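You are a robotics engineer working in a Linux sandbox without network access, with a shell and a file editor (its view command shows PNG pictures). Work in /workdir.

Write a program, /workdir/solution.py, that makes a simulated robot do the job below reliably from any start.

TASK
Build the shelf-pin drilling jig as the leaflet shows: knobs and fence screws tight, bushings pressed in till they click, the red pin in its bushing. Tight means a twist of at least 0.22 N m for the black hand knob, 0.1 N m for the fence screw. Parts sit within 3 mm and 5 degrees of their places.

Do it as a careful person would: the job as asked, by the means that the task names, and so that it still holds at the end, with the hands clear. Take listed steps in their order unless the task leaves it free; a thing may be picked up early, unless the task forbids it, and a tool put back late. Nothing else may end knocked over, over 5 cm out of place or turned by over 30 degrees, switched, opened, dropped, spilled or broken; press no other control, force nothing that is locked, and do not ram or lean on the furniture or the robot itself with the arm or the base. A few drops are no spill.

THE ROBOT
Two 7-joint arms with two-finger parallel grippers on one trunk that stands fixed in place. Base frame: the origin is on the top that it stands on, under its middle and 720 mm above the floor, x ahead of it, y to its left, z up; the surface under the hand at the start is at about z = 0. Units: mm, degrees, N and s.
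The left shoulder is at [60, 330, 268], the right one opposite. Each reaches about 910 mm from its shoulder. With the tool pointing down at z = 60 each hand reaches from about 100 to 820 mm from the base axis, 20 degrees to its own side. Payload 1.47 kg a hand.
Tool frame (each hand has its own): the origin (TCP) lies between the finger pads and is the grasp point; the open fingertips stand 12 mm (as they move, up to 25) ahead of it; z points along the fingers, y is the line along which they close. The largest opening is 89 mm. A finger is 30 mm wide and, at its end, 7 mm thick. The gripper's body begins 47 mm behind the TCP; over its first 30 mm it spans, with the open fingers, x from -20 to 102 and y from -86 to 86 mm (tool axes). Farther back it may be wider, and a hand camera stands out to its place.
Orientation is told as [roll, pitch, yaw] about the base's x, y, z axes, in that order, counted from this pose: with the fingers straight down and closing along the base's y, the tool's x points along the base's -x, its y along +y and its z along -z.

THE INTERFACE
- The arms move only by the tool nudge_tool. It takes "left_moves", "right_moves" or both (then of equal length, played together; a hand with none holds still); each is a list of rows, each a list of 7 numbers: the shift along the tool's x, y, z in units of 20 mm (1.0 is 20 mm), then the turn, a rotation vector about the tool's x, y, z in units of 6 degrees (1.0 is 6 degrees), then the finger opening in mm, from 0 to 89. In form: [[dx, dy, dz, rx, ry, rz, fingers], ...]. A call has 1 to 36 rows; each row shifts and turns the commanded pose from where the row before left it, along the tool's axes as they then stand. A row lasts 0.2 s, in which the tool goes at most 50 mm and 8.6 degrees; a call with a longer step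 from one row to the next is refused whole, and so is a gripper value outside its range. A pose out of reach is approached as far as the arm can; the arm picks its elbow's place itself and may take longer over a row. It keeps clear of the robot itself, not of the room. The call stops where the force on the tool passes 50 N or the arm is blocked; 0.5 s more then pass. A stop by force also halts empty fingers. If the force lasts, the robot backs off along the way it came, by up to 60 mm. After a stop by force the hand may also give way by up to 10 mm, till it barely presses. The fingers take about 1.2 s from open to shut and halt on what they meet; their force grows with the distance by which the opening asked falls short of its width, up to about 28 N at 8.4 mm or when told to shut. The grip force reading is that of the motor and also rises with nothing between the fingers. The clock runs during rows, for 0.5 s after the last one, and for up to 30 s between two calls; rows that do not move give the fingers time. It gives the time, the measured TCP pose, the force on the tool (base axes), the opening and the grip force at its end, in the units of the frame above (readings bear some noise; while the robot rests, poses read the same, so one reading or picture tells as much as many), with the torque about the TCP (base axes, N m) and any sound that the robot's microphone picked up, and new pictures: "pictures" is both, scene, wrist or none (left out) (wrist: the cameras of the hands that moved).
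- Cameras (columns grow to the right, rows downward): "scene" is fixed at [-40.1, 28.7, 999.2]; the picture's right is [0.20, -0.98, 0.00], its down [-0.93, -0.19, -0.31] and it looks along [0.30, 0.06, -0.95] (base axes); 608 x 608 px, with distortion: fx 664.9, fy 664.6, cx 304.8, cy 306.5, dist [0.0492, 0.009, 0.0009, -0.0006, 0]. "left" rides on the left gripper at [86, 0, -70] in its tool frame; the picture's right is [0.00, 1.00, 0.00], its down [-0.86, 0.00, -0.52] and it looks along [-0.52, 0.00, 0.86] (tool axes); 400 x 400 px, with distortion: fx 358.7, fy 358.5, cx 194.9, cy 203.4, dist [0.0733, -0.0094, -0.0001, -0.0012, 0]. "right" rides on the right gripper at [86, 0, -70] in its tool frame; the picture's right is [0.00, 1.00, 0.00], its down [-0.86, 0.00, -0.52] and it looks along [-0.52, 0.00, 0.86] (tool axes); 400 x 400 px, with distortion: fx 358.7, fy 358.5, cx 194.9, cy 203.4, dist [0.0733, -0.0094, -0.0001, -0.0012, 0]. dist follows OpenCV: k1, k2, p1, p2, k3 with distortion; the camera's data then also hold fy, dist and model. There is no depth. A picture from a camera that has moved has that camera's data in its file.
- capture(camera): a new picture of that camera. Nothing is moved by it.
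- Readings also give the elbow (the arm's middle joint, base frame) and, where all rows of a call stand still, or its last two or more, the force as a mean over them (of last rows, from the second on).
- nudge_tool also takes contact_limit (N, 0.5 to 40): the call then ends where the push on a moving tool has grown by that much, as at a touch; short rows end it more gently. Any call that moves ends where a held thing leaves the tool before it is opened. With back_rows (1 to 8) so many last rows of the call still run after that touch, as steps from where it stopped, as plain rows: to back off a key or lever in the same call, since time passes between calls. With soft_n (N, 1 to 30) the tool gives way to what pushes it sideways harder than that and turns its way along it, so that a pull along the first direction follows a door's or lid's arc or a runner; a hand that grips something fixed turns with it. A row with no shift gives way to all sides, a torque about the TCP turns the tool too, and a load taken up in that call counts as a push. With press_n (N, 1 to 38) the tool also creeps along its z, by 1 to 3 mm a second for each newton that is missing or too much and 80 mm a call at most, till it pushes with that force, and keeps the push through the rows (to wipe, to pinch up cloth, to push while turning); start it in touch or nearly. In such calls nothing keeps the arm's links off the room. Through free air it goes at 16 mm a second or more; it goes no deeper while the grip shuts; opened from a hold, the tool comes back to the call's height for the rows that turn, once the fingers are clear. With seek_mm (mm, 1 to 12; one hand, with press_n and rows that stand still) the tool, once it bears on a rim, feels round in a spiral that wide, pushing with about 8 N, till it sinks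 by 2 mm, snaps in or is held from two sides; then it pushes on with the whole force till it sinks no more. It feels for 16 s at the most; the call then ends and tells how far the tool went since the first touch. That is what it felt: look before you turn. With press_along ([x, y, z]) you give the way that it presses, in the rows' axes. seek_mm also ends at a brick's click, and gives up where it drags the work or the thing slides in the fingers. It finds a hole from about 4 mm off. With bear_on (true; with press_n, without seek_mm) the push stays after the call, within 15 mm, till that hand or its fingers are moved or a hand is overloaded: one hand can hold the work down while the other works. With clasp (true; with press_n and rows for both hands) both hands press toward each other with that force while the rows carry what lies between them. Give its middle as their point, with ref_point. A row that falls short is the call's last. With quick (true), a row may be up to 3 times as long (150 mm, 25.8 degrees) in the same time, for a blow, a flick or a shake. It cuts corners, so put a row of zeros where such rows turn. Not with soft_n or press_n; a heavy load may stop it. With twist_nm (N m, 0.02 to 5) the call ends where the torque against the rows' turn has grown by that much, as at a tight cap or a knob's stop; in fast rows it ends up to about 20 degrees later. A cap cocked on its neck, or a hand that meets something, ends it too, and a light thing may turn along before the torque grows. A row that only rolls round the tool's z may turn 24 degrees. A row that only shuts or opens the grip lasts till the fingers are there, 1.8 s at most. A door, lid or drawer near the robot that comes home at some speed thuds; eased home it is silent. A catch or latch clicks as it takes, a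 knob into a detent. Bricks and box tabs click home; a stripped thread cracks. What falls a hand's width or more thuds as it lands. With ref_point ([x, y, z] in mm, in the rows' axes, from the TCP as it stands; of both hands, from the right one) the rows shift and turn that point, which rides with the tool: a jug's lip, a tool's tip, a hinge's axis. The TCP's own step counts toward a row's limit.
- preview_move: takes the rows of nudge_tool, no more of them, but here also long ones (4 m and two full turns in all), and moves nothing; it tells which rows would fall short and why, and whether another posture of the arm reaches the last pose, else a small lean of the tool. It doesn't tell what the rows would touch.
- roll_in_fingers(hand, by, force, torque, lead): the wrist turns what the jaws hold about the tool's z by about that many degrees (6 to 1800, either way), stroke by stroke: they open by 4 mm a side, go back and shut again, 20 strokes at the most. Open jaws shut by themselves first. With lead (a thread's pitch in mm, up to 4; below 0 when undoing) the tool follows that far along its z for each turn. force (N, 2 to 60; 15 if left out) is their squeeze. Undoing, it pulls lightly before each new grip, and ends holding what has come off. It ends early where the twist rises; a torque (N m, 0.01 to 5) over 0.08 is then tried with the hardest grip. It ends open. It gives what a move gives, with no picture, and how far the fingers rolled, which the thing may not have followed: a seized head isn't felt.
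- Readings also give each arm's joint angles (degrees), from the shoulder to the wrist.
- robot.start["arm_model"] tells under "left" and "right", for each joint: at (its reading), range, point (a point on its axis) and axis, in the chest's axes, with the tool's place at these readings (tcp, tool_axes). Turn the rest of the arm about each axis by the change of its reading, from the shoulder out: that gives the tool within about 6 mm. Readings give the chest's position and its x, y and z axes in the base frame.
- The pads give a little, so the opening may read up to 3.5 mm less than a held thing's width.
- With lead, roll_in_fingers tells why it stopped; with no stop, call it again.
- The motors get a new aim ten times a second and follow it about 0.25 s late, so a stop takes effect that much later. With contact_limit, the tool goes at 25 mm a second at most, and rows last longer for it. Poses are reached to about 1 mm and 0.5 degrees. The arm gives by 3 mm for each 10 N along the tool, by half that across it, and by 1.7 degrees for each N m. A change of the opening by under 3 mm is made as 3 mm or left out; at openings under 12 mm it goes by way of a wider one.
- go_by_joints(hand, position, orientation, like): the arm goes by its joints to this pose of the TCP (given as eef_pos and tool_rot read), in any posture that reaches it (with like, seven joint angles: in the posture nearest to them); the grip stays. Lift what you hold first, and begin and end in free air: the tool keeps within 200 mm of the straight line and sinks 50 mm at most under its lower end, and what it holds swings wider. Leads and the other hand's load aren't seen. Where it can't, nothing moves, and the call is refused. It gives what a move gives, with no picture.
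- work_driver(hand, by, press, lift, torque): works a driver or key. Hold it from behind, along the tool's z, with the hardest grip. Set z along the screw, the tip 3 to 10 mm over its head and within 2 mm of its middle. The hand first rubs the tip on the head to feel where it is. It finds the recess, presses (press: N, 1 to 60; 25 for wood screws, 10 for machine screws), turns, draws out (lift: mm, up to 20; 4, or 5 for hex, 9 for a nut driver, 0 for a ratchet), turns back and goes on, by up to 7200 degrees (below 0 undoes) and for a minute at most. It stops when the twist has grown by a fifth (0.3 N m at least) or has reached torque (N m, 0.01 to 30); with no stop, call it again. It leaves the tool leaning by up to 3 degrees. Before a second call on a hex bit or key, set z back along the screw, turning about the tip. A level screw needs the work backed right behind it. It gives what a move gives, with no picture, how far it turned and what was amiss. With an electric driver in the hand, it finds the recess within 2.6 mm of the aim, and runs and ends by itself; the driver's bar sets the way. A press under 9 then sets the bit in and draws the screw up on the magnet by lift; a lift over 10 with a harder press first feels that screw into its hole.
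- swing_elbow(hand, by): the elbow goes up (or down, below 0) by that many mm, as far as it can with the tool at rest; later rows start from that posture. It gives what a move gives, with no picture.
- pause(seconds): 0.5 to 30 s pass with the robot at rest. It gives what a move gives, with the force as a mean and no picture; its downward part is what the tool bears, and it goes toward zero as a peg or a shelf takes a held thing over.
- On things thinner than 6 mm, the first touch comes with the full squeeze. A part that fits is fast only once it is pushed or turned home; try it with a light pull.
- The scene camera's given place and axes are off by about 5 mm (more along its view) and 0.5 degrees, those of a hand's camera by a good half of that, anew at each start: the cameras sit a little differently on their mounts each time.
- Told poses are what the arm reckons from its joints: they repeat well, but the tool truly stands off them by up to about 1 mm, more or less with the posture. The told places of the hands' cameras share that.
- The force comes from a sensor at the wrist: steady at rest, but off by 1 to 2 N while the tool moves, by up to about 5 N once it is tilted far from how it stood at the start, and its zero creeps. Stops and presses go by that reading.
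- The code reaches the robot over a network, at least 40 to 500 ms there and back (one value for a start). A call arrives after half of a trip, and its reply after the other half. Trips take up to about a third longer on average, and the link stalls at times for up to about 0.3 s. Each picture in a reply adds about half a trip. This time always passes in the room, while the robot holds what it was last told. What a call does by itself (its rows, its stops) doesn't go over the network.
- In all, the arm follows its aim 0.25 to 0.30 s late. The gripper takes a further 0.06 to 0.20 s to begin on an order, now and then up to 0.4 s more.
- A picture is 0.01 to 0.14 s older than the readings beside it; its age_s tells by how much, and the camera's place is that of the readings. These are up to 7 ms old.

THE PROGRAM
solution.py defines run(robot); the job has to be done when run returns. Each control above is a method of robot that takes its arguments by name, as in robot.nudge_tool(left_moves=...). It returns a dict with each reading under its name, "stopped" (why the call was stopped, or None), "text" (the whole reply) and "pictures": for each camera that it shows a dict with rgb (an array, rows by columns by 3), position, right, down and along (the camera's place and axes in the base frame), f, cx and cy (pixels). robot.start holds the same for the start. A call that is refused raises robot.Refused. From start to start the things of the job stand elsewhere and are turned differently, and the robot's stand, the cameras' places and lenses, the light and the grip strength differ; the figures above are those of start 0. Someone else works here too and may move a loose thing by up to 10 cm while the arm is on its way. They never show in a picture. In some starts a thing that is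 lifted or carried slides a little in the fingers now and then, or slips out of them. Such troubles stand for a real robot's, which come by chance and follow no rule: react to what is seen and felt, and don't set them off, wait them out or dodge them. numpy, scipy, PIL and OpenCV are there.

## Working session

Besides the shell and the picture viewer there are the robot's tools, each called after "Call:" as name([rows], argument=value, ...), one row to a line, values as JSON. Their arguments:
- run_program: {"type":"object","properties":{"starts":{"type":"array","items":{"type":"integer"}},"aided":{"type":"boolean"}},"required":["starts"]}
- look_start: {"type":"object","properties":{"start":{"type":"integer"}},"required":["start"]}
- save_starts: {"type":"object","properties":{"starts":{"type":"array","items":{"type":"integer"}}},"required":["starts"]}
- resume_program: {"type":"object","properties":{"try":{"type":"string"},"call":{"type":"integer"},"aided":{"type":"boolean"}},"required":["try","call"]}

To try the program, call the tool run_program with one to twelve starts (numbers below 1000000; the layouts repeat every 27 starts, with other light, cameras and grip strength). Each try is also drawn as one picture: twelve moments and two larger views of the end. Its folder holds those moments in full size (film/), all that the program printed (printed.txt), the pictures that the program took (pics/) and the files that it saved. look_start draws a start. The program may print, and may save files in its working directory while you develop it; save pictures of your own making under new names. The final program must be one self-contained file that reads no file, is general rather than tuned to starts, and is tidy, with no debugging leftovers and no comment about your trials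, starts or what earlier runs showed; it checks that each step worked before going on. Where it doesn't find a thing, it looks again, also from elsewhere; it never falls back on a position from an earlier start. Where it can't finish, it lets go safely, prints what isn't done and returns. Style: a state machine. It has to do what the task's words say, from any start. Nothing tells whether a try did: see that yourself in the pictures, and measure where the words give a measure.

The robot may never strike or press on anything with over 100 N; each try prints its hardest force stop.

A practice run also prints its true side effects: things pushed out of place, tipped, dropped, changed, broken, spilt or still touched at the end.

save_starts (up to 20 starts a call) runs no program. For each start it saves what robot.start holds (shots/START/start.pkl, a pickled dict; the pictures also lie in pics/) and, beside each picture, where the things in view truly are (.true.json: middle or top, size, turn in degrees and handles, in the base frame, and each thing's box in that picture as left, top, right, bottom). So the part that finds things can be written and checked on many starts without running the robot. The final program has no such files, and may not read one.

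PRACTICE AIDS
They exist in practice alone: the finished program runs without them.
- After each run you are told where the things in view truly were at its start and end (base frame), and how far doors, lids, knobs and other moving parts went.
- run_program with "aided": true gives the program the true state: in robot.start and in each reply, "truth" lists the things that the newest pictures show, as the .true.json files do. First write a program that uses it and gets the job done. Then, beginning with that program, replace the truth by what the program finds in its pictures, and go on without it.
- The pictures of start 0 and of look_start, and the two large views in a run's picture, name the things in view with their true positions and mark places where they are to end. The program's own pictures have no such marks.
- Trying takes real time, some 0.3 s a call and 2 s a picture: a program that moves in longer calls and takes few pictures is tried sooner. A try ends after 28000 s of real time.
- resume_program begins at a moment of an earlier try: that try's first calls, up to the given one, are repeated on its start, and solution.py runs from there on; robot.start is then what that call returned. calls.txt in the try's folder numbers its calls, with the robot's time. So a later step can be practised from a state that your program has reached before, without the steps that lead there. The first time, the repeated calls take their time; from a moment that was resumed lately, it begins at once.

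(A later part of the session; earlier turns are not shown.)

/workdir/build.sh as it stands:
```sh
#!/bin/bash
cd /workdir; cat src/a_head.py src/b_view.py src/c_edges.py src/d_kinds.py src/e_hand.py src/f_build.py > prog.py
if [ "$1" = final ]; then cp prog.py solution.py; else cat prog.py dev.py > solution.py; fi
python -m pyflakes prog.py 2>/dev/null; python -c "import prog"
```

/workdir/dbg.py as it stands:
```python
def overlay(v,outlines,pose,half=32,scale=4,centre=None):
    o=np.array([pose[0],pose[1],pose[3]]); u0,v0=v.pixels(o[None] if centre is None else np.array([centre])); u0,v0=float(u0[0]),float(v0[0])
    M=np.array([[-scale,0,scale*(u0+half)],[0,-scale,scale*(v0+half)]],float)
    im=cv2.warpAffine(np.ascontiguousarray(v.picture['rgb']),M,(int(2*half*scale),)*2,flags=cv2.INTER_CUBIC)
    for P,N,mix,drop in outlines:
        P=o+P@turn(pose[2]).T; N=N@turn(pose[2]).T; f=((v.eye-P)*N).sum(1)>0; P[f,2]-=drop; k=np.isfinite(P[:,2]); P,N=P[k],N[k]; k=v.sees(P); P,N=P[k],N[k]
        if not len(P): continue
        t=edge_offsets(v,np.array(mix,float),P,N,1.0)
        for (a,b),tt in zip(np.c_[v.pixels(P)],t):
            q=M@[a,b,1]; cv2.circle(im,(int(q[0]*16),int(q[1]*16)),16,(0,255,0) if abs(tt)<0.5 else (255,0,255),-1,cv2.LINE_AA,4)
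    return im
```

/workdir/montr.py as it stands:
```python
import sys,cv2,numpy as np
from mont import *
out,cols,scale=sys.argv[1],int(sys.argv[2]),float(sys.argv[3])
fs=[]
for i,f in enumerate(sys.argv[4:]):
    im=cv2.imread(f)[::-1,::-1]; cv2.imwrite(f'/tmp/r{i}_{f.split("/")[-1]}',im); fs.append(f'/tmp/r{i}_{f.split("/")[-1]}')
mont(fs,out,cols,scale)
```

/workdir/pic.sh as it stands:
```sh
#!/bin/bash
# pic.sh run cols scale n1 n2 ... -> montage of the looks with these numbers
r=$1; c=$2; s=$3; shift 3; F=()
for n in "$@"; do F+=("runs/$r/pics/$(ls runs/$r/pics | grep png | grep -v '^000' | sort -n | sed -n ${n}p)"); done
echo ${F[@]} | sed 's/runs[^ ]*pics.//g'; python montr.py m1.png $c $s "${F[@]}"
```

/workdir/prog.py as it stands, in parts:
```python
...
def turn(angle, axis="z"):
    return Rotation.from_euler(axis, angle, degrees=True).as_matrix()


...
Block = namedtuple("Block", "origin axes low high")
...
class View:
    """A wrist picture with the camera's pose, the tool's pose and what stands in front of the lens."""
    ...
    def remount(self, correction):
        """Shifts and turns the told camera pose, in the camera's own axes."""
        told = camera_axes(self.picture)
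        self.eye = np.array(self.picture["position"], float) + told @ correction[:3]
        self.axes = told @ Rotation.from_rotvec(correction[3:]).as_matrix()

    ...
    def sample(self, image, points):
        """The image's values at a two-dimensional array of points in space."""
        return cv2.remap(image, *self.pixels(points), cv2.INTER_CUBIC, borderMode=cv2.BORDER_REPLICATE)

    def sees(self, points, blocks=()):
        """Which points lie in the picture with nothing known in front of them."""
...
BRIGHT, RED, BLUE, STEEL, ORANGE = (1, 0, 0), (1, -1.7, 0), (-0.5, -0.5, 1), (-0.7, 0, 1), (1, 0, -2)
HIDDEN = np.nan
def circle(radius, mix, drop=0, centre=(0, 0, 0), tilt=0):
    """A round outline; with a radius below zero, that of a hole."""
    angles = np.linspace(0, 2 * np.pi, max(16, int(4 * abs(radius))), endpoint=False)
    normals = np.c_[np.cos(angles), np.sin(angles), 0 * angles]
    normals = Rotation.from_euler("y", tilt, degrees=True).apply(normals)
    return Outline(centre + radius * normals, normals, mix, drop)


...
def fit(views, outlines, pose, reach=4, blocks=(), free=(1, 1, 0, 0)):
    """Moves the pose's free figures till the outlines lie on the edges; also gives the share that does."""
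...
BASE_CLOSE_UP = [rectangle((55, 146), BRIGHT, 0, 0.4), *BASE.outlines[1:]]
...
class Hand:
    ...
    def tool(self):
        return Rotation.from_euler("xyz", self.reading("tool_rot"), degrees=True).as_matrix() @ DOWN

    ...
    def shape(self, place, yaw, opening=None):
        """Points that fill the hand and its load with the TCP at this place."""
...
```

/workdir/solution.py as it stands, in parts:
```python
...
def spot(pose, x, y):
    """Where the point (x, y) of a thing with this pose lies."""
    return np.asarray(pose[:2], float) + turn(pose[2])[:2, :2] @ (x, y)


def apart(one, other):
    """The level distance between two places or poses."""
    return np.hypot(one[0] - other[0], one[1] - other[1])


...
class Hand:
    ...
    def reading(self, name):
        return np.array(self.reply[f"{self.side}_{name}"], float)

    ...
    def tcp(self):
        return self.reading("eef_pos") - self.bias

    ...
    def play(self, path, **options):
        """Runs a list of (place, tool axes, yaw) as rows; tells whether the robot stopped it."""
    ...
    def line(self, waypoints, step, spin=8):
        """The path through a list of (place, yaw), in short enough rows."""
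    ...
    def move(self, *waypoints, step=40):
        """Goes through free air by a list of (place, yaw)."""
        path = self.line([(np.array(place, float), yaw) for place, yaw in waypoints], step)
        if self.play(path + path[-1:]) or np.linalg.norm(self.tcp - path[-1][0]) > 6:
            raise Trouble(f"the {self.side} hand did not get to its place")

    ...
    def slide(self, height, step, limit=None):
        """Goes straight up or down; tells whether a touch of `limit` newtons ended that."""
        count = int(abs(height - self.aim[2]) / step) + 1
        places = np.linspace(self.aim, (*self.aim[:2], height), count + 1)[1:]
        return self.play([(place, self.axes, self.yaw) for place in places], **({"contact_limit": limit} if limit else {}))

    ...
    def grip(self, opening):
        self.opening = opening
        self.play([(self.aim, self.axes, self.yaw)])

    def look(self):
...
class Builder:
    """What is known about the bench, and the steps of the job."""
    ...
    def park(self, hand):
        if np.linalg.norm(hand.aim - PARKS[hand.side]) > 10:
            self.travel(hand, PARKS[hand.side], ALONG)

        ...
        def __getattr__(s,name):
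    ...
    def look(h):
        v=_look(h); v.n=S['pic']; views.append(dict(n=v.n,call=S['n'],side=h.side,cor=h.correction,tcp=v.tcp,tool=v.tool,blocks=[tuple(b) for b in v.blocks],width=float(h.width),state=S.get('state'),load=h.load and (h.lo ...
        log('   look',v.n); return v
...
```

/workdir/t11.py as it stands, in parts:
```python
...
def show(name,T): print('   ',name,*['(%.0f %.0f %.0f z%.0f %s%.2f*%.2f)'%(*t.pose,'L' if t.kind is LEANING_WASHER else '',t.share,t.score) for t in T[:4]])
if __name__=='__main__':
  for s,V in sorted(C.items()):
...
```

```bash
cd /workdir && cat > x1.py <<'EOF'

def _run(robot):
    b=Builder(robot); h=b.right; b.park(b.left); h.bias=np.array([0,-0.9,0.]); h.aim=h.tcp
    def where(z=22):
        T=[t for t in robot.capture(camera='right')['truth'] if 'washer' in t['name'] and (z>22 or t['tilt']<5 and t['centre'][2]<z)]
        return T
    tray=(280,-195,0)
    h.opening=0; h.move(((260,-190,200),-90))
    p=np.array(where()[0]['centre'],float)
    start=p[:2]+(0,-5)
    h.move(((*start,55),-90)); h.slide(38,0.7,2); z=h.aim[2]-1.3; h.slide(z,1); off=h.tcp[:2]-p[:2]
    print('z',h.tcp,h.reading('contact_force'))
    for q in ((0,5),(0,-57),(-41,-68.5)):
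        q=spot(tray,*q)
        h.play(h.line([(np.array([*(q+off),z]),-90)],3))
        print(q,h.tcp[:2]-off,h.reading('contact_force'),[(t['centre'],t['tilt']) for t in where(99)])
    h.slide(100,10)
    for it in range(2):
        T=where(); print([(t['centre'],t['tilt']) for t in T])
        if not T: return
        p=np.array(T[0]['centre'],float)
        if apart(p,q)<1.5: break
        h.move(((*p[:2],55),-90)); h.slide(38,0.7,2); z=h.aim[2]-1.3; h.slide(z,1); off=h.tcp[:2]-p[:2]
        h.play(h.line([(np.array([*(q+off),z]),-90)],2)); h.slide(100,10)
    h.opening=32; g=q+10.5*np.array([-1,-1])/2**.5
    h.move(((*g,100),-135)); h.look(); h.move(((*g,50),-135)); print(h.slide(15+25,0.7,2),h.tcp,h.reading('tool_rot')); h.look()
    h.grip(0); print('w',h.width,h.reading('contact_force')); h.slide(60,3); h.look()
    h.move(((260,-100,160),-90)); h.look()
    print(h.width,h.tcp,[(t['centre'],t['tilt']) for t in where(99)])
    h.move(((280,-190,60),-90)); h.slide(38,1,2); h.grip(34); h.slide(100,10)
EOF
./build.sh; cat x1.py >> solution.py
```

```text
(no output)
```

Call:
run_program(starts=[1,14], aided=true)

```text
start 1: the program ran to its end; ended at 76 s after 41 calls; force stops 2, the hardest at 56 N; side effects: none; picture: runs/025_start1/film.png
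truly, at the start (base frame, mm): jig base middle [270.0, 60.0, 37.0], turned -90.0 degrees; guide bar middle [371.0, 44.0, 9.0], turned -94.0 degrees; jig fence middle [439.0, 34.0, 10.0], turned -94.0 degrees; jig spacer middle [364.0, 243.0, 10.0], turned -59.0 degrees; fender washer middle [247.0, -185.0, 19.0], turned -96.0 degrees; jig spacer middle [380.0, 333.0, 10.0], turned -109.0 degrees; fender washer middle [254.0, -225.0, 29.0], turned -90.0 degrees; index pin middle [306.0, -245.0, 26.0], turned -90.0 degrees; drill bushing middle [254.0, 365.0, 21.0], turned -90.0 degrees; drill bushing middle [254.0, 315.0, 21.0], turned -90.0 degrees; drill bushing middle [254.0, 265.0, 21.0], turned -90.0 degrees; drill bushing middle [306.0, 365.0, 21.0], turned -90.0 degrees; drill bushing middle [306.0, 315.0, 21.0], turned -90.0 degrees; drill bushing middle [306.0, 265.0, 21.0], turned -90.0 degrees; black hand knob middle [460.0, 236.0, 11.0], turned -73.0 degrees; fence screw middle [306.0, -145.0, 21.0], turned -90.0 degrees
truly, at the end (base frame, mm): jig base middle [270.0, 60.0, 37.0], turned -90.0 degrees; guide bar middle [371.0, 44.0, 9.0], turned -94.0 degrees; jig fence middle [439.0, 34.0, 10.0], turned -94.0 degrees; jig spacer middle [364.0, 243.0, 10.0], turned -59.0 degrees; fender washer middle [241.0, -184.0, 19.0], turned -100.0 degrees; jig spacer middle [380.0, 333.0, 10.0], turned -109.0 degrees; fender washer middle [261.0, -243.0, 19.0], turned 126.0 degrees; index pin middle [306.0, -245.0, 26.0], turned -90.0 degrees; drill bushing middle [254.0, 365.0, 21.0], turned -90.0 degrees; drill bushing middle [254.0, 315.0, 21.0], turned -90.0 degrees; drill bushing middle [254.0, 265.0, 21.0], turned -90.0 degrees; drill bushing middle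 [306.0, 365.0, 21.0], turned -90.0 degrees; drill bushing middle [306.0, 315.0, 21.0], turned -90.0 degrees; drill bushing middle [306.0, 265.0, 21.0], turned -90.0 degrees; black hand knob middle [460.0, 236.0, 11.0], turned -73.0 degrees; fence screw middle [306.0, -145.0, 21.0], turned -90.0 degrees
z [ 247.4 -189.3   44.4] [-0.6 -0.5  3. ]
[ 280. -190.] [ 255.9 -187.7] [-0.5  0.2  0. ] [([250.0, -184.0, 19.0], 0), ([254.0, -225.0, 29.0], 0)]
[ 280. -252.] [ 279.2 -251.6] [-0.1  0.2 -0.1] [([250.0, -185.0, 19.0], 0), ([255.0, -228.0, 31.0], 21)]
[ 239.  -263.5] [ 238.6 -263.5] [-0.1  0.2  0. ] [([250.0, -185.0, 19.0], 0), ([255.0, -228.0, 31.0], 21)]
[([250.0, -185.0, 19.0], 0)]
[([250.0, -185.0, 19.0], 0), ([261.0, -243.0, 19.0], 0)]
False [ 231.7 -270.8   39.9] [ 1.000e-01  0.000e+00 -1.351e+02]
w 18.0 [-4.   0.1  1.8]
0.0 [259.5 -99.7 160. ] [([250.0, -185.0, 19.0], 0), ([261.0, -243.0, 19.0], 0)]
calls 41 t 75.9 cpu 0

start 14: the program ran to its end; ended at 100 s after 42 calls; force stops 0; side effects: none; picture: runs/025_start14/film.png
truly, at the start (base frame, mm): jig base middle [270.0, 60.0, 37.0], turned -90.0 degrees; guide bar middle [378.0, 57.0, 9.0], turned -95.0 degrees; jig fence middle [455.0, 54.0, 10.0], turned -95.0 degrees; jig spacer middle [352.0, 242.0, 10.0], turned -87.0 degrees; fender washer middle [267.0, -185.0, 19.0], turned -94.0 degrees; jig spacer middle [367.0, 397.0, 10.0], turned -93.0 degrees; fender washer middle [254.0, -225.0, 29.0], turned -90.0 degrees; index pin middle [306.0, -245.0, 26.0], turned -90.0 degrees; drill bushing middle [254.0, 365.0, 21.0], turned -90.0 degrees; drill bushing middle [254.0, 315.0, 21.0], turned -90.0 degrees; drill bushing middle [254.0, 265.0, 21.0], turned -90.0 degrees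; drill bushing middle [306.0, 365.0, 21.0], turned -90.0 degrees; drill bushing middle [306.0, 315.0, 21.0], turned -90.0 degrees; drill bushing middle [306.0, 265.0, 21.0], turned -90.0 degrees; black hand knob middle [456.0, 188.0, 11.0], turned -88.0 degrees; fence screw middle [306.0, -145.0, 21.0], turned -90.0 degrees
truly, at the end (base frame, mm): jig base middle [270.0, 60.0, 37.0], turned -90.0 degrees; guide bar middle [378.0, 57.0, 9.0], turned -95.0 degrees; jig fence middle [455.0, 54.0, 10.0], turned -95.0 degrees; jig spacer middle [352.0, 242.0, 10.0], turned -87.0 degrees; fender washer middle [268.0, -207.0, 19.0], turned -97.0 degrees; jig spacer middle [367.0, 397.0, 10.0], turned -93.0 degrees; fender washer middle [186.0, -210.0, 1.0], turned -39.0 degrees; index pin middle [306.0, -245.0, 26.0], turned -90.0 degrees; drill bushing middle [254.0, 365.0, 21.0], turned -90.0 degrees; drill bushing middle [254.0, 315.0, 21.0], turned -90.0 degrees; drill bushing middle [254.0, 265.0, 21.0], turned -90.0 degrees; drill bushing middle [306.0, 365.0, 21.0], turned -90.0 degrees; drill bushing middle [306.0, 315.0, 21.0], turned -90.0 degrees; drill bushing middle [306.0, 265.0, 21.0], turned -90.0 degrees; black hand knob middle [456.0, 188.0, 11.0], turned -88.0 degrees; fence screw middle [306.0, -145.0, 21.0], turned -90.0 degrees
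z [ 266.9 -189.5   44.6] [0.1 0.7 2.7]
[ 280. -190.] [ 278.9 -190.5] [-1.3  0.   4. ] [([273.0, -185.0, 19.0], 0), ([254.0, -225.0, 29.0], 0)]
[ 280. -252.] [ 279.  -253.6] [ 0.2  0.  -0.3] [([277.0, -197.0, 19.0], 0), ([253.0, -225.0, 29.0], 0)]
[ 239.  -263.5] [ 238.8 -264.6] [ 0.1  0.1 -0.2] [([277.0, -197.0, 19.0], 0), ([253.0, -225.0, 29.0], 0)]
[([277.0, -197.0, 19.0], 0)]
[([275.0, -201.0, 19.0], 0)]
False [ 231.3 -270.5   39.3] [ 1.000e-01 -1.000e-01 -1.348e+02]
w 19.7 [-3.2 -0.7  1. ]
0.0 [259.4 -99.3 160.8] [([272.0, -207.0, 19.0], 0), ([186.0, -210.0, 1.0], 180)]
calls 42 t 99.2 cpu 0
```

```bash
cd /workdir && grep STOP runs/025_start1/trace.txt | cut -c1-190; cat > t12.py <<'EOF'
import pickle,json,glob,sys,cv2,numpy as np
from prog import *
import camlib
def load(run,n):
    M=[m for m in pickle.load(open(f'runs/{run}/views.pkl','rb')) if m['n']==n][0]
    f=sorted([f for f in glob.glob(f'runs/{run}/pics/*.png') if '/000_' not in f],key=lambda f:int(f.split('/')[-1].split('_')[0]))[n-1]
    pic=camlib.load(f)
    v=View(pic,M['cor'],M['tcp'],M['tool'],[Block(*b) for b in M['blocks']]); v.n=n; v.meta=M
    return v
if __name__=='__main__':
    ims=[]
    for run,n in (('022_start40',34),('022_start40',33),('022_start31',46)):
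        v=load(run,n)
        ys,zs=np.meshgrid(np.arange(-50,50,0.2),np.arange(-25,32,0.2))
        P=v.tcp+np.stack([0*ys+15,ys,zs],-1)@v.tool.T
        im=(np.clip(v.sample(v.rgb,P),0,1)**0.55*255).astype(np.uint8).copy()
        for y in range(-50,50,10): cv2.line(im,((y+50)*5,0),((y+50)*5,8),(255,255,0),1); cv2.putText(im,str(y),((y+50)*5,18),0,0.35,(255,255,0))
        for z in range(-20,32,10): cv2.line(im,(0,(z+25)*5),(500,(z+25)*5),(255,0,0),1); cv2.putText(im,str(z),(2,(z+25)*5-2),0,0.35,(255,255,0))
        ims.append(im); print(v.meta['width'])
    cv2.imwrite('m1.png',np.hstack(ims)[...,::-1])
EOF
cat camlib.py | head -20; python t12.py
```

```text
#5 13 r _run.slide [247.0 -190.4 44.7] [-0.1 -0.1 -90.0] F[-0.2 0.0 0.5] Tz0.00 w 0.0 STOP stopped in row 19 (right hand): the force on the tool changed by as much as was asked; the commande
#7 16 r run._run [256.3 -192.9 44.3] [-0.1 -0.1 -90.0] F[-0.5 0.2 0.0] Tz0.01 w 0.0 STOP stopped in row 6 (right hand): the force on the tool passed its limit at 50 N (the readings are from 
#16 31 r _run.slide [250.0 -186.6 52.2] [0.0 0.0 -90.0] F[0.1 -0.1 0.1] Tz0.00 w 0.0 STOP stopped in row 6 (right hand): the force on the tool changed by as much as was asked; the commanded 
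#23 47 r _run.slide [250.1 -185.7 52.0] [0.0 0.0 -90.0] F[-0.2 0.1 0.1] Tz0.01 w 0.0 STOP stopped in row 6 (right hand): the force on the tool changed by as much as was asked; the commanded 
#25 52 r run._run [246.4 -208.1 53.3] [0.7 3.6 -88.6] F[-0.2 1.9 -0.2] Tz-0.01 w 0.0 STOP stopped in row 20 (right hand): the force on the tool passed its limit at 56 N (the readings are fro
#33 64 r _run.slide [231.8 -271.9 52.1] [0.1 -0.1 -135.0] F[0.0 0.2 -0.1] Tz0.00 w 0.0 STOP stopped in row 5 (right hand): the held thing left the tool; the commanded pose is now the measure
#39 73 r _run.slide [280.6 -190.9 42.3] [-0.1 0.0 -90.1] F[-0.3 0.2 0.2] Tz0.01 w 0.0 STOP stopped in row 20 (right hand): the force on the tool changed by as much as was asked; the commande
import numpy as np, cv2, json, pickle
def load(png):
    d=json.load(open(png[:-4]+'.json')); d={k:(np.array(v) if isinstance(v,list) else v) for k,v in d.items()}
    d['rgb']=cv2.imread(png)[:,:,::-1].copy(); return d
def project(p,X):
    X=np.asarray(X,float); v=X-p['position']
    z=v@p['along']; x=v@p['right']/z; y=v@p['down']/z
    k1,k2,p1,p2,k3=p.get('dist',[0]*5); r2=x*x+y*y; k=1+k1*r2+k2*r2*r2+k3*r2**3
    xd=x*k+2*p1*x*y+p2*(r2+2*x*x); yd=y*k+p1*(r2+2*y*y)+2*p2*x*y
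    return np.stack([p['f']*xd+p['cx'],p.get('fy',p['f'])*yd+p['cy']],-1)
def ray(p,uv):
    K=np.array([[p['f'],0,p['cx']],[0,p.get('fy',p['f']),p['cy']],[0,0,1]])
    n=cv2.undistortPoints(np.array(uv,float).reshape(-1,1,2),K,np.array(p['dist'],float)).reshape(-1,2)
    return n[:,:1]*p['right']+n[:,1:]*p['down']+p['along']
def onz(p,uv,z):
    d=ray(p,uv); return p['position']+d*((z-p['position'][2])/d[:,2:])
def warp(p,o,u,v,w,h):
    o,u,v=map(np.array,(o,u,v))
    X=o+np.arange(w)[None,:,None]*u+np.arange(h)[:,None,None]*v
    m=project(p,X).astype(np.float32)
34.4
34.4
33.7
```

View /workdir/m1.png

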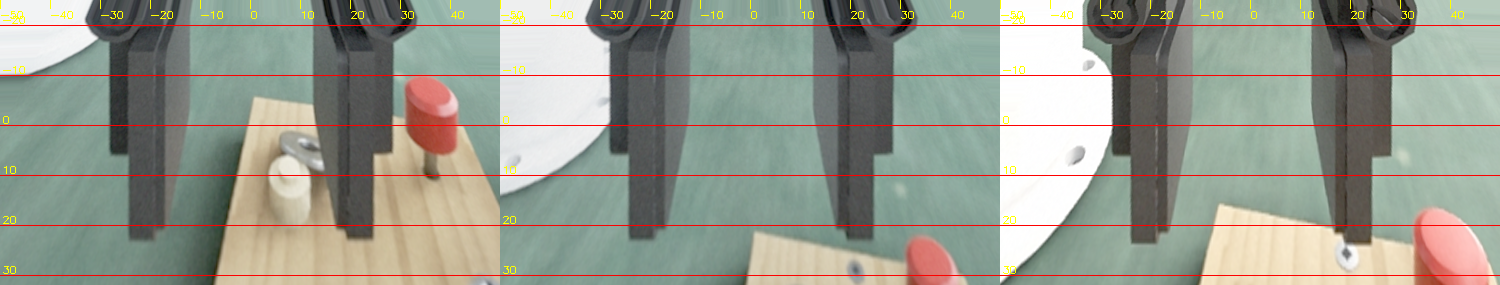

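```bash
cd /workdir && sed -n '/== fit spacer 1/,/== fit washer 1/p' runs/022_start40/trace.txt | grep -v "settle\|travel.move\|let_go" | sed 's/STOP stopped in row/STOP/; s/(.* hand): the force on the tool.*//' | cut -c1-120 | head -60
```

```text
== fit spacer 1 call 49 t 109.7
   look 20
   look 21
   find spacer [20, 21] [377.2 270.3 -0.0 20.0] 0.85*1.00
#59 132 l fetch.slide [377.3 269.4 31.3] [0.1 -0.2 -90.0] F[0.2 0.3 0.0] Tz0.00 w 38.8  
#60 133 l fetch.grip [377.2 269.5 31.3] [0.0 -0.2 -90.0] F[-0.2 0.3 0.2] Tz0.01 w 28.0  
#61 135 l fetch.slide [377.2 269.3 56.2] [0.1 -0.2 -90.0] F[0.1 0.2 -0.6] Tz-0.01 w 28.0  
      T jig spacer [247.0, -65.0, 137.0] -64.0 0
   look 22
   fit sight_jig [22] [268.72 61.14 0.35 18.00] d [-1.43 0.24 0.44] 0.99
   fit spacer/carry_to [22] [247.21 -64.62 0.00 147.30] d [0.40 -0.79 0.00] 0.82
#68 146 l insert.slide [247.3 -64.8 103.8] [-0.2 0.1 -90.1] F[0.8 0.6 -0.2] Tz0.00 w 28.0 STOP 11 
#69 148 l insert.slide [247.0 -64.6 107.3] [-0.2 0.1 -90.1] F[0.0 0.2 -0.3] Tz-0.01 w 28.0  
#74 154 l insert.slide [247.4 -64.8 99.3] [-0.2 0.1 -90.2] F[-0.5 0.5 -0.7] Tz-0.01 w 28.0  
#75 159 l insert.slide [247.5 -64.3 49.1] [-0.2 0.1 -90.1] F[-0.1 0.1 0.4] Tz-0.01 w 28.0 STOP 18 
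      T jig spacer [248.0, -65.0, 28.0] -64.0 0
   look 23
   fit sight_jig [23] [268.44 60.83 0.35 18.00] d [-0.27 -0.31 -0.01] 0.95
   fit spacer/shows [23] [247.70 -63.88 0.35 38.00] d [1.50 0.43 0.00] 0.48
== fit spacer 2 call 80 t 163.8
   look 24
   look 25
   find spacer [24, 25] [442.3 170.2 -0.0 20.0] 0.76*1.00
#89 176 l fetch.slide [442.7 168.9 30.8] [0.0 0.0 -90.1] F[0.1 0.1 0.0] Tz0.00 w 40.0  
#90 177 l fetch.grip [442.8 169.3 30.9] [0.0 0.0 -90.1] F[0.0 0.2 0.3] Tz0.00 w 27.2  
#91 179 l fetch.slide [442.5 168.8 56.6] [0.0 0.0 -90.1] F[0.1 0.2 -0.7] Tz0.00 w 27.2  
      T jig spacer [245.0, 184.0, 138.0] -76.0 0
   look 26
   fit sight_jig [26] [269.98 60.75 0.27 18.00] d [1.53 -0.08 -0.07] 0.99
   fit spacer/carry_to [26] [244.87 183.97 0.50 148.40] d [0.38 -0.78 0.00] 0.86
#98 189 l insert.slide [246.7 184.7 104.7] [0.1 0.1 -89.5] F[0.3 0.4 0.2] Tz0.00 w 27.2 STOP 10 
#99 191 l insert.slide [246.3 184.4 107.9] [0.1 0.0 -89.5] F[0.0 0.1 -0.6] Tz-0.01 w 27.2  
#104 198 l insert.slide [248.0 185.5 98.9] [0.1 0.0 -89.5] F[-0.1 0.0 -0.5] Tz0.00 w 27.2  
#105 202 l insert.slide [248.2 185.6 48.9] [0.1 0.0 -89.5] F[0.1 0.5 0.8] Tz0.01 w 27.2 STOP 18 
      T jig spacer [248.0, 185.0, 28.0] -76.0 0
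   look 27
   fit sight_jig [27] [270.04 60.88 0.19 18.00] d [0.06 0.14 -0.08] 1.00
   fit spacer/shows [27] [247.58 185.19 0.19 38.00] d [0.96 -0.62 0.00] 0.48
== fit guide bar 1 call 110 t 207.3
   look 28
   fit sight_jig [28] [270.44 60.60 -0.27 18.00] d [0.41 -0.28 -0.46] 1.00
   look 29
   look 30
   fit guide bar/examine [29, 30] [372.31 91.10 -3.20 18.00] d [1.07 -0.49 -0.50] 1.00
#122 227 r fetch.slide [371.8 90.7 28.7] [0.0 0.0 -93.0] F[0.0 0.1 -0.1] Tz0.00 w 46.8  
#123 228 r fetch.grip [371.8 90.9 29.0] [0.0 0.0 -93.1] F[-0.1 0.4 0.0] Tz0.01 w 36.0  
#124 230 r fetch.slide [371.6 90.7 53.9] [0.0 0.0 -93.0] F[-0.3 -0.1 -1.7] Tz-0.01 w 36.0  
      T guide bar [248.0, 59.0, 140.0] -90.0 0
   look 31
   fit sight_jig [31] [270.59 60.76 -0.24 18.00] d [0.15 0.16 0.03] 0.96
   fit guide bar/carry_to [31] [248.18 59.70 -0.63 149.00] d [0.15 -0.71 -0.13] 0.94
#131 241 r insert.slide [247.0 61.1 102.2] [0.0 0.0 -90.1] F[-0.1 0.3 -1.7] Tz0.00 w 36.0 STOP 12 
#132 242 r insert.slide [247.1 60.9 105.4] [0.0 0.0 -90.1] F[-0.3 -0.2 -1.5] Tz-0.01 w 36.0  
#137 248 r insert.slide [248.0 61.6 102.0] [0.0 0.0 -90.1] F[-0.2 -0.4 -1.1] Tz0.00 w 36.0 STOP 7 
#138 249 r insert.slide [248.5 61.7 105.3] [0.0 0.0 -90.1] F[-0.2 -0.2 -1.3] Tz0.00 w 36.0  
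#143 254 r insert.slide [247.3 61.6 101.9] [0.0 0.0 -90.1] F[0.0 -0.6 -0.8] Tz0.00 w 36.0 STOP 6 
#144 256 r insert.slide [247.3 61.1 104.9] [0.0 0.0 -90.1] F[-0.1 -0.2 -1.7] Tz0.00 w 36.0  
#146 259 r insert.slide [246.5 61.4 102.6] [0.0 0.0 -90.1] F[0.2 -0.2 -1.2] Tz0.00 w 36.0 STOP 7 
#147 260 r insert.slide [246.1 61.7 105.6] [0.0 0.0 -90.4] F[0.2 0.0 -1.4] Tz-0.02 w 36.0  
#152 266 r insert.slide [246.5 59.9 101.8] [0.1 0.1 -90.0] F[1.1 0.4 -1.7] Tz0.01 w 36.0 STOP 9 
```

```bash
cd /workdir && grep -n "find driver" runs/022_start31/trace.txt | head -2; grep -n "find driver" runs/022_start40/trace.txt | head -2; ./pic.sh 022_start40 4 1 18 19 39 40
```

```text
87:   find driver [18, 19] [355.5 -246.0 27.0 226.0] 0.50*0.60
248:   find driver [39, 40] [359.7 -243.6 26.0 226.0] 0.95*0.61
87:   find driver [18, 19]
265:   find driver [39, 40]
062_right.png 064_right.png 221_right.png 223_right.png
```

View /workdir/m1.png

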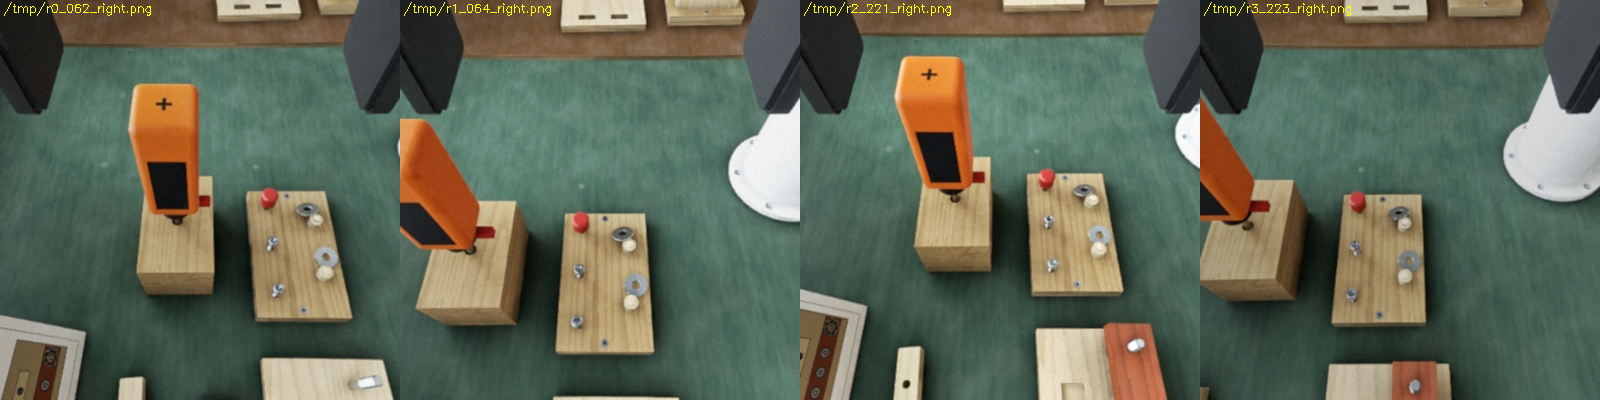

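```bash
cd /workdir && grep -h "T guide bar\|T jig base" runs/022_start40/trace.txt runs/022_start31/trace.txt | head -12; grep -h "TRUTH \(jig base\|drill bushing\|guide bar\|jig fence\|fence screw\)" runs/01[4-9]*/printed.txt runs/020*/printed.txt| sort | uniq -c | sort -k1nr | head -24; cat > t13.py <<'EOF'
from t12 import *
from dbg import *
import dbg,prog
for k in ('edge_offsets','turn','np','cv2'): setattr(dbg,k,globals()[k])
ims=[]
for run,ns,c in (('022_start40',range(2,8),(270,60)),('022_start40',range(8,14),(270,60)),('022_start31',range(2,8),(220,10)),('022_start31',range(8,14),(220,10))):
    V=[load(run,n) for n in ns]; cor=load(run,14 if ns[0]==2 else 18).meta['cor']
    for v in V: v.remount(cor)
    p,s=fit(V,BASE_CLOSE_UP,(*c,0,18),5,free=(1,1,1,0)); out=[np.round(p,2),round(s,2)]
    for y in (-125,125):
        for top,r in ((19,4),(30,4),(50,4),(72,4)):
            o=[circle(r,STEEL,HIDDEN)]
            q,s=fit(V,o,(*spot(p,-23,y),0,top),3)
            out.append((top,np.round(turn(p[2])[:2,:2].T@(q[:2]-p[:2]),1).tolist(),round(s,2)))
        ims+= [overlay(v,[circle(4,STEEL,0),circle(4,STEEL,0,(0,0,-56))],(*spot(p,-23,y),0,74),half=45,scale=2.5,centre=(*spot(p,-23,y),50)) for v in V if v.sees(np.array([[*spot(p,-23,y),70]]))[0]][:2]
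    print(*out)
ims=ims[:14]; ims+=[ims[0]*0]*(14-len(ims))
cv2.imwrite('m1.png',np.vstack([np.hstack(ims[:7]),np.hstack(ims[7:])])[...,::-1])
EOF
python t13.py
```

```text
      T jig base [270.0, 60.0, 37.0] -90.0 0
      T guide bar [372.0, 91.0, 9.0] -93.0 0
      T guide bar [248.0, 59.0, 140.0] -90.0 0
      T guide bar [247.0, 60.0, 47.0] -90.0 0
      T jig base [220.0, 10.0, 37.0] -90.0 0
      T guide bar [332.0, -21.0, 9.0] -95.0 0
      T jig base [219.0, 10.0, 37.0] -90.0 0
      T guide bar [197.0, 10.0, 140.0] -91.0 0
      T guide bar [197.0, 10.0, 47.0] -90.0 0
     10    TRUTH jig base [270.0, 61.0, 37.0] -92.0 0
      4    TRUTH guide bar [248.0, 62.0, 47.0] -92.0 0
      3    TRUTH drill bushing [251.0, 142.0, 53.0] -90.0 0
      3    TRUTH drill bushing [254.0, 315.0, 21.0] -90.0 0
      3    TRUTH jig base [184.0, 78.0, 37.0] -133.0 0
      3    TRUTH jig base [184.0, 81.0, 37.0] -134.0 0
      3    TRUTH jig base [270.0, 60.0, 37.0] -92.0 0
      2    TRUTH drill bushing [254.0, 365.0, 21.0] -90.0 0
      2    TRUTH fence screw [298.0, 129.0, 27.0] -180.0 0
      2    TRUTH fence screw [306.0, -195.0, 21.0] -90.0 0
      2    TRUTH jig base [265.0, 59.0, 37.0] -95.0 0
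      1    TRUTH drill bushing [250.0, 110.0, 53.0] -85.0 0
      1    TRUTH drill bushing [250.0, 110.0, 54.0] -85.0 0
      1    TRUTH drill bushing [251.0, 142.0, 54.0] -90.0 0
      1    TRUTH fence screw [292.0, -10.0, 27.0] -177.0 0
      1    TRUTH fence screw [306.0, -145.0, 21.0] -90.0 0
      1    TRUTH guide bar [249.0, 62.0, 47.0] -92.0 0
      1    TRUTH jig base [184.0, 79.0, 37.0] -134.0 0
      1    TRUTH jig base [184.0, 80.0, 37.0] -134.0 0
      1    TRUTH jig base [198.0, 70.0, 37.0] -127.0 0
      1    TRUTH jig base [212.0, 63.0, 37.0] -119.0 0
      1    TRUTH jig base [230.0, 59.0, 37.0] -111.0 0
      1    TRUTH jig base [248.0, 57.0, 37.0] -103.0 0
      1    TRUTH jig base [255.0, 58.0, 37.0] -100.0 0
[269.55  60.67   0.37  18.  ] 0.97 (19, [-23.0, -125.0], 0.0) (30, [-23.0, -125.0], 0.0) (50, [-22.1, -125.9], np.float64(0.37)) (72, [-23.0, -125.0], 0.0) (19, [-23.0, 125.0], 0.0) (30, [-23.0, 125.0], 0.0) (50, [-23.5, 127.5], np.float64(0.41)) (72, [-22.0, 125.2], np.float64(0.62))
[ 2.7015e+02  6.0890e+01 -9.0000e-02  1.8000e+01] 0.94 (19, [-23.0, -125.0], 0.0) (30, [-23.0, -125.0], 0.0) (50, [-22.0, -126.2], np.float64(0.29)) (72, [-21.5, -125.0], np.float64(0.89)) (19, [-23.0, 125.0], 0.0) (30, [-23.0, 125.0], 0.0) (50, [-22.6, 127.2], np.float64(0.25)) (72, [-21.7, 125.1], np.float64(0.89))
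[220.18  10.95   0.37  18.  ] 0.95 (19, [-23.0, -125.0], 0.0) (30, [-23.0, -125.0], 0.0) (50, [-21.5, -127.0], np.float64(0.33)) (72, [-21.9, -124.9], np.float64(1.0)) (19, [-23.0, 125.0], 0.0) (30, [-23.0, 125.0], 0.0) (50, [-21.9, 124.2], np.float64(0.38)) (72, [-21.9, 125.1], np.float64(0.82))
[220.96  10.06   0.31  18.  ] 0.97 (19, [-23.0, -125.0], 0.0) (30, [-23.0, -125.0], 0.0) (50, [-21.7, -126.8], np.float64(0.33)) (72, [-23.0, -125.0], 0.0) (19, [-23.0, 125.0], 0.0) (30, [-23.0, 125.0], 0.0) (50, [-21.6, 125.1], np.float64(0.33)) (72, [-22.2, 125.2], np.float64(1.0))
```

View /workdir/m1.png

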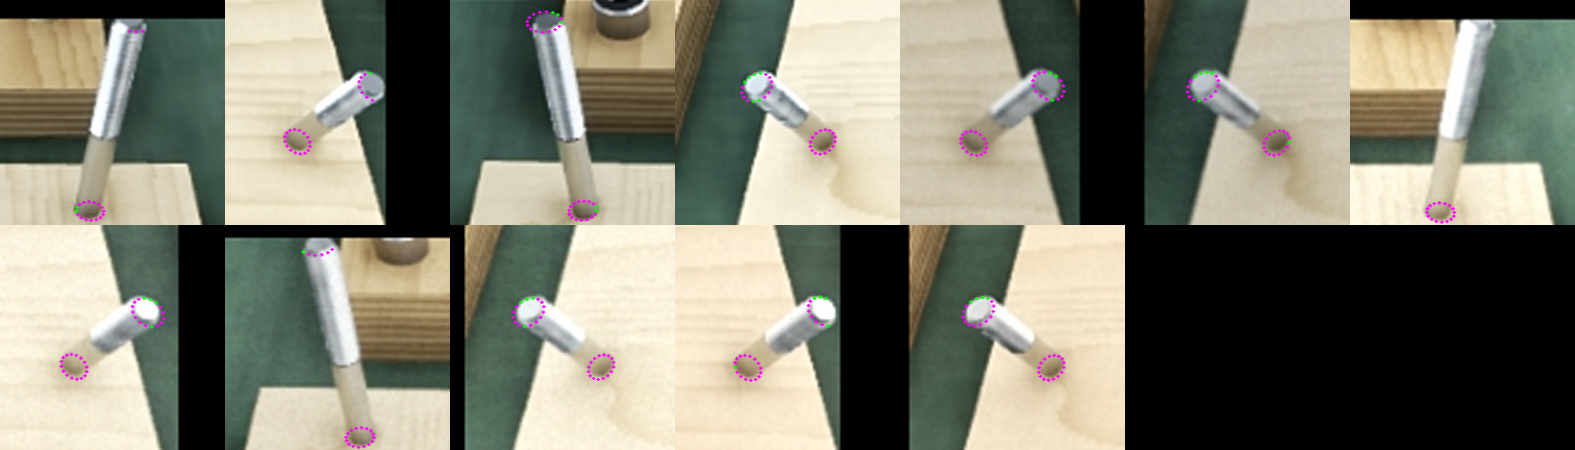

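```bash
cd /workdir && cat > x1.py <<'EOF'

def _run(robot):
    b=Builder(robot); h=b.right; b.park(b.left); h.opening=34
    def preview(place,yaw):
        rows=[]; aim,axes=h.aim,h.axes
        for p,a,y in h.line([(np.array([*place[:2],160.]),yaw),(np.array(place,float),yaw)],60,15):
            rows.append([float(v) for v in (*(axes.T@(p-aim)/20),*(Rotation.from_matrix(axes.T@a).as_rotvec(degrees=True)/6),h.opening)]); aim,axes=p,a
        r=robot.__getattr__('preview_move') if False else None
        return RAW.preview_move(right_moves=rows)
    h.move(((230,-240,160),-90))
    for place in ((204,-274,50),(204,-215,50),(181,-321,40)):
        for yaw in (-20,-60,-100,-130,-160,-200):
            r=preview(place,yaw); print(place,yaw,{k:v for k,v in r.items() if k!='text'} if yaw==-100 and place[1]==-274 else '',r['text'][:230].replace('\n',' '))
    for yaw in (-160,-100):
        h.move(((204,-274,160),yaw))
        try: h.move(((204,-274,65),yaw))
        except Trouble: pass
        print(yaw,h.tcp,h.reading('tool_rot'),h.reading('joint angles'),h.reply['text'][:300] if 'time_s' not in h.reply['text'][:10] else h.reply['text'][-200:])
    h.slide(160,30)
_r0=run
def run(robot):
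    global RAW; RAW=robot; _r0(robot)
EOF
./build.sh; cat x1.py >> solution.py
```

```text
(no output)
```

Call:
run_program(starts=[31])

```text
start 31: the program ran to its end; ended at 18 s after 25 calls; force stops 0; side effects: none; picture: runs/026_start31/film.png
truly, at the start (base frame, mm): jig base middle [220.0, 10.0, 37.0], turned -90.0 degrees; guide bar middle [332.0, -21.0, 9.0], turned -95.0 degrees; jig fence middle [397.0, 8.0, 10.0], turned -86.0 degrees; jig spacer middle [308.0, 206.0, 10.0], turned -101.0 degrees; fender washer middle [204.0, -215.0, 29.0], turned -90.0 degrees; jig spacer middle [309.0, 282.0, 10.0], turned -89.0 degrees; fender washer middle [204.0, -274.0, 29.0], turned -89.0 degrees; index pin middle [256.0, -295.0, 26.0], turned -90.0 degrees; drill bushing middle [204.0, 315.0, 21.0], turned -90.0 degrees; drill bushing middle [204.0, 265.0, 21.0], turned -90.0 degrees; drill bushing middle [204.0, 215.0, 21.0], turned -90.0 degrees; drill bushing middle [256.0, 315.0, 21.0], turned -90.0 degrees; drill bushing middle [256.0, 265.0, 21.0], turned -90.0 degrees; drill bushing middle [256.0, 215.0, 21.0], turned -90.0 degrees; black hand knob middle [406.0, 203.0, 11.0], turned -104.0 degrees; fence screw middle [256.0, -195.0, 21.0], turned -90.0 degrees
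truly, at the end (base frame, mm): jig base middle [220.0, 10.0, 37.0], turned -90.0 degrees; guide bar middle [332.0, -21.0, 9.0], turned -95.0 degrees; jig fence middle [397.0, 8.0, 10.0], turned -86.0 degrees; jig spacer middle [308.0, 206.0, 10.0], turned -101.0 degrees; fender washer middle [204.0, -215.0, 29.0], turned -90.0 degrees; jig spacer middle [309.0, 282.0, 10.0], turned -89.0 degrees; fender washer middle [204.0, -274.0, 29.0], turned -89.0 degrees; index pin middle [256.0, -295.0, 26.0], turned -90.0 degrees; drill bushing middle [204.0, 315.0, 21.0], turned -90.0 degrees; drill bushing middle [204.0, 265.0, 21.0], turned -90.0 degrees; drill bushing middle [204.0, 215.0, 21.0], turned -90.0 degrees; drill bushing middle [256.0, 315.0, 21.0], turned -90.0 degrees; drill bushing middle [256.0, 265.0, 21.0], turned -90.0 degrees; drill bushing middle [256.0, 215.0, 21.0], turned -90.0 degrees; black hand knob middle [406.0, 203.0, 11.0], turned -104.0 degrees; fence screw middle [256.0, -195.0, 21.0], turned -90.0 degrees
shoulder); short by 27.0 mm and 0.0 degrees; another posture of the arm reaches the last pose)
(204, -215, 50) -20  every row is in reach
(204, -215, 50) -60  every row is in reach
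(204, -215, 50) -100  every row is in reach
(204, -215, 50) -130  every row is in reach
(204, -215, 50) -160  every row is in reach
(204, -215, 50) -200  every row is in reach
(181, -321, 40) -20  right hand would fall short: row 5, 6, 7 (row 5: the arm would meet the robot's body; short by 18.0 mm and 14.0 degrees; no clear posture reaches the last pose from here; it does with the tool turned by [-28.0, 10.0, 0.0] degrees 
(181, -321, 40) -60  right hand would fall short: row 3, 4, 5 (row 3: the arm would meet the robot's body; short by 23.0 mm and 7.0 degrees; no clear posture reaches the last pose from here; it does with the tool turned by [-15.0, 26.0, 0.0] degrees a
(181, -321, 40) -100  right hand would fall short: row 2, 3, 4 (row 2: the arm would meet the robot's body; short by 16.0 mm and 2.0 degrees; no clear posture reaches the last pose from here; it does with the tool turned by [5.0, 30.0, 0.0] degrees abo
(181, -321, 40) -130  right hand would fall short: row 4, 5 (row 4: joint 2, 4 at its end (1 is at the shoulder); short by 19.0 mm and 0.0 degrees; no clear posture reaches the last pose from here; it does with the tool turned by [10.0, 11.0, 0.0] degr
(181, -321, 40) -160  right hand would fall short: row 6, 7 (row 6: the arm would meet the robot's body; short by 42.0 mm and 0.0 degrees; no clear posture reaches the last pose from here; it does with the tool turned by [-14.0, 6.0, 0.0] degrees about
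(181, -321, 40) -200  right hand would fall short: row 9, 10 (row 9: the arm would meet the robot's body; short by 46.0 mm and 0.0 degrees; no clear posture reaches the last pose from here; it does with the tool turned by [-14.0, 5.0, 0.0] degrees abou
-160 [ 205.4 -273.4   76.6] [  -0.2   -0.2 -159.7] [  68.1 -115.5  -72.4  181.3  -71.6  115.1   49.3] rt by 11.0 mm and 0.0 degrees)
right joints allow a turn about the tool's z of: [120.0, -150.0]
chest position: [0.2, 0.1, 267.9]
chest axes: [[1.0, 0.0003, 0.0], [-0.0003, 1.0, 0.0], [0.0, 0.0, 1.0]]
-100 [ 205.1 -273.7   76.4] [  -0.3   -0.2 -100.3] [  69.  -115.7  -72.5  181.   -71.8  115.7   -9.5] r); short by 11.0 mm and 0.0 degrees)
right joints allow a turn about the tool's z of: [180.0, -90.0]
chest position: [0.1, -0.0, 267.9]
chest axes: [[1.0, 0.0, 0.0], [0.0, 1.0, 0.0], [0.0, 0.0, 1.0]]
calls 7 t 17.9 cpu 0
```

```bash
cd /workdir && head -6 runs/026_start31/printed.txt | cut -c1-420; python - <<'EOF'
import pickle
s=pickle.load(open('shots/4/start.pkl','rb'))
m=s['arm_model']['right']
print(m)
EOF
```

```text
(204, -274, 50) -20  right hand would fall short: row 7 (row 7: joint 2, 4 at its end (1 is at the shoulder); short by 27.0 mm and 0.0 degrees; another posture of the arm reaches the last pose)
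(204, -274, 50) -60  right hand would fall short: row 5 (row 5: joint 2, 4 at its end (1 is at the shoulder); short by 27.0 mm and 0.0 degrees; another posture of the arm reaches the last pose)
(204, -274, 50) -100 {'stopped': None, 'right hand would fall short': 'row 3 (row 3: joint 2, 4 at its end (1 is at the shoulder); short by 27.0 mm and 0.0 degrees; another posture of the arm reaches the last pose)', 'pictures': {}} right hand would fall short: row 3 (row 3: joint 2, 4 at its end (1 is at the shoulder); short by 27.0 mm and 0.0 degrees; another posture of the arm reaches the last pose)
(204, -274, 50) -130  right hand would fall short: row 5 (row 5: joint 2, 4 at its end (1 is at the shoulder); short by 27.0 mm and 0.0 degrees; another posture of the arm reaches the last pose)
(204, -274, 50) -160  right hand would fall short: row 7 (row 7: joint 2, 4 at its end (1 is at the shoulder); short by 27.0 mm and 0.0 degrees; another posture of the arm reaches the last pose)
(204, -274, 50) -200  right hand would fall short: row 10 (row 10: joint 2, 4 at its end (1 is at the shoulder); short by 27.0 mm and 0.0 degrees; another posture of the arm reaches the last pose)
{'at': [41.09, 16.46, 4.18, 89.84, -1.2, 73.71, -134.61], 'range': [[-175.0, 175.0], [-116.0, 118.0], [-175.0, 175.0], [-3.0, 181.0], [-175.0, 175.0], [-95.0, 178.0], [-175.0, 175.0]], 'point': [[60.0, -330.0, 0.0], [60.0, -330.0, 0.0], [122.6, -275.4, 281.0], [157.9, -239.5, 266.2], [405.0, 9.1, 244.7], [405.0, 9.1, 244.7], [458.3, 63.3, 147.7]], 'axis': [[0.0, 0.0, 1.0], [-0.6572, 0.7537, 0.0], [0.2135, 0.1862, 0.959], [-0.7082, 0.7057, 0.0207], [0.6735, 0.6841, -0.2799], [-0.7125, 0.7017, 0.0005], [0.0, 0.0008, -1.0]], 'slides': [False, False, False, False, False, False, False], 'tcp': [458.3, 63.4, -2.1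], 'tool_axes': [[-1.0, -0.0008, 0.0], [-0.0008, 1.0, 0.0008], [0.0, 0.0008, -1.0]]}
```

```bash
cd /workdir && python - <<'EOF'
import cv2,numpy as np,glob
a=cv2.imread('runs/026_start31/pics/000_scene.png'); print(sorted(glob.glob('runs/026_start31/film/*'))[-3:])
fs=sorted(glob.glob('runs/026_start31/film/*'))
b=cv2.imread(fs[-1]); b=cv2.resize(b,(int(b.shape[1]*608/b.shape[0]),608))
cv2.imwrite('m1.png',np.hstack([a,b]))
EOF
```

```text
['runs/026_start31/film/09_13s.png', 'runs/026_start31/film/10_18s.png', 'runs/026_start31/film/11_18s.png']
```

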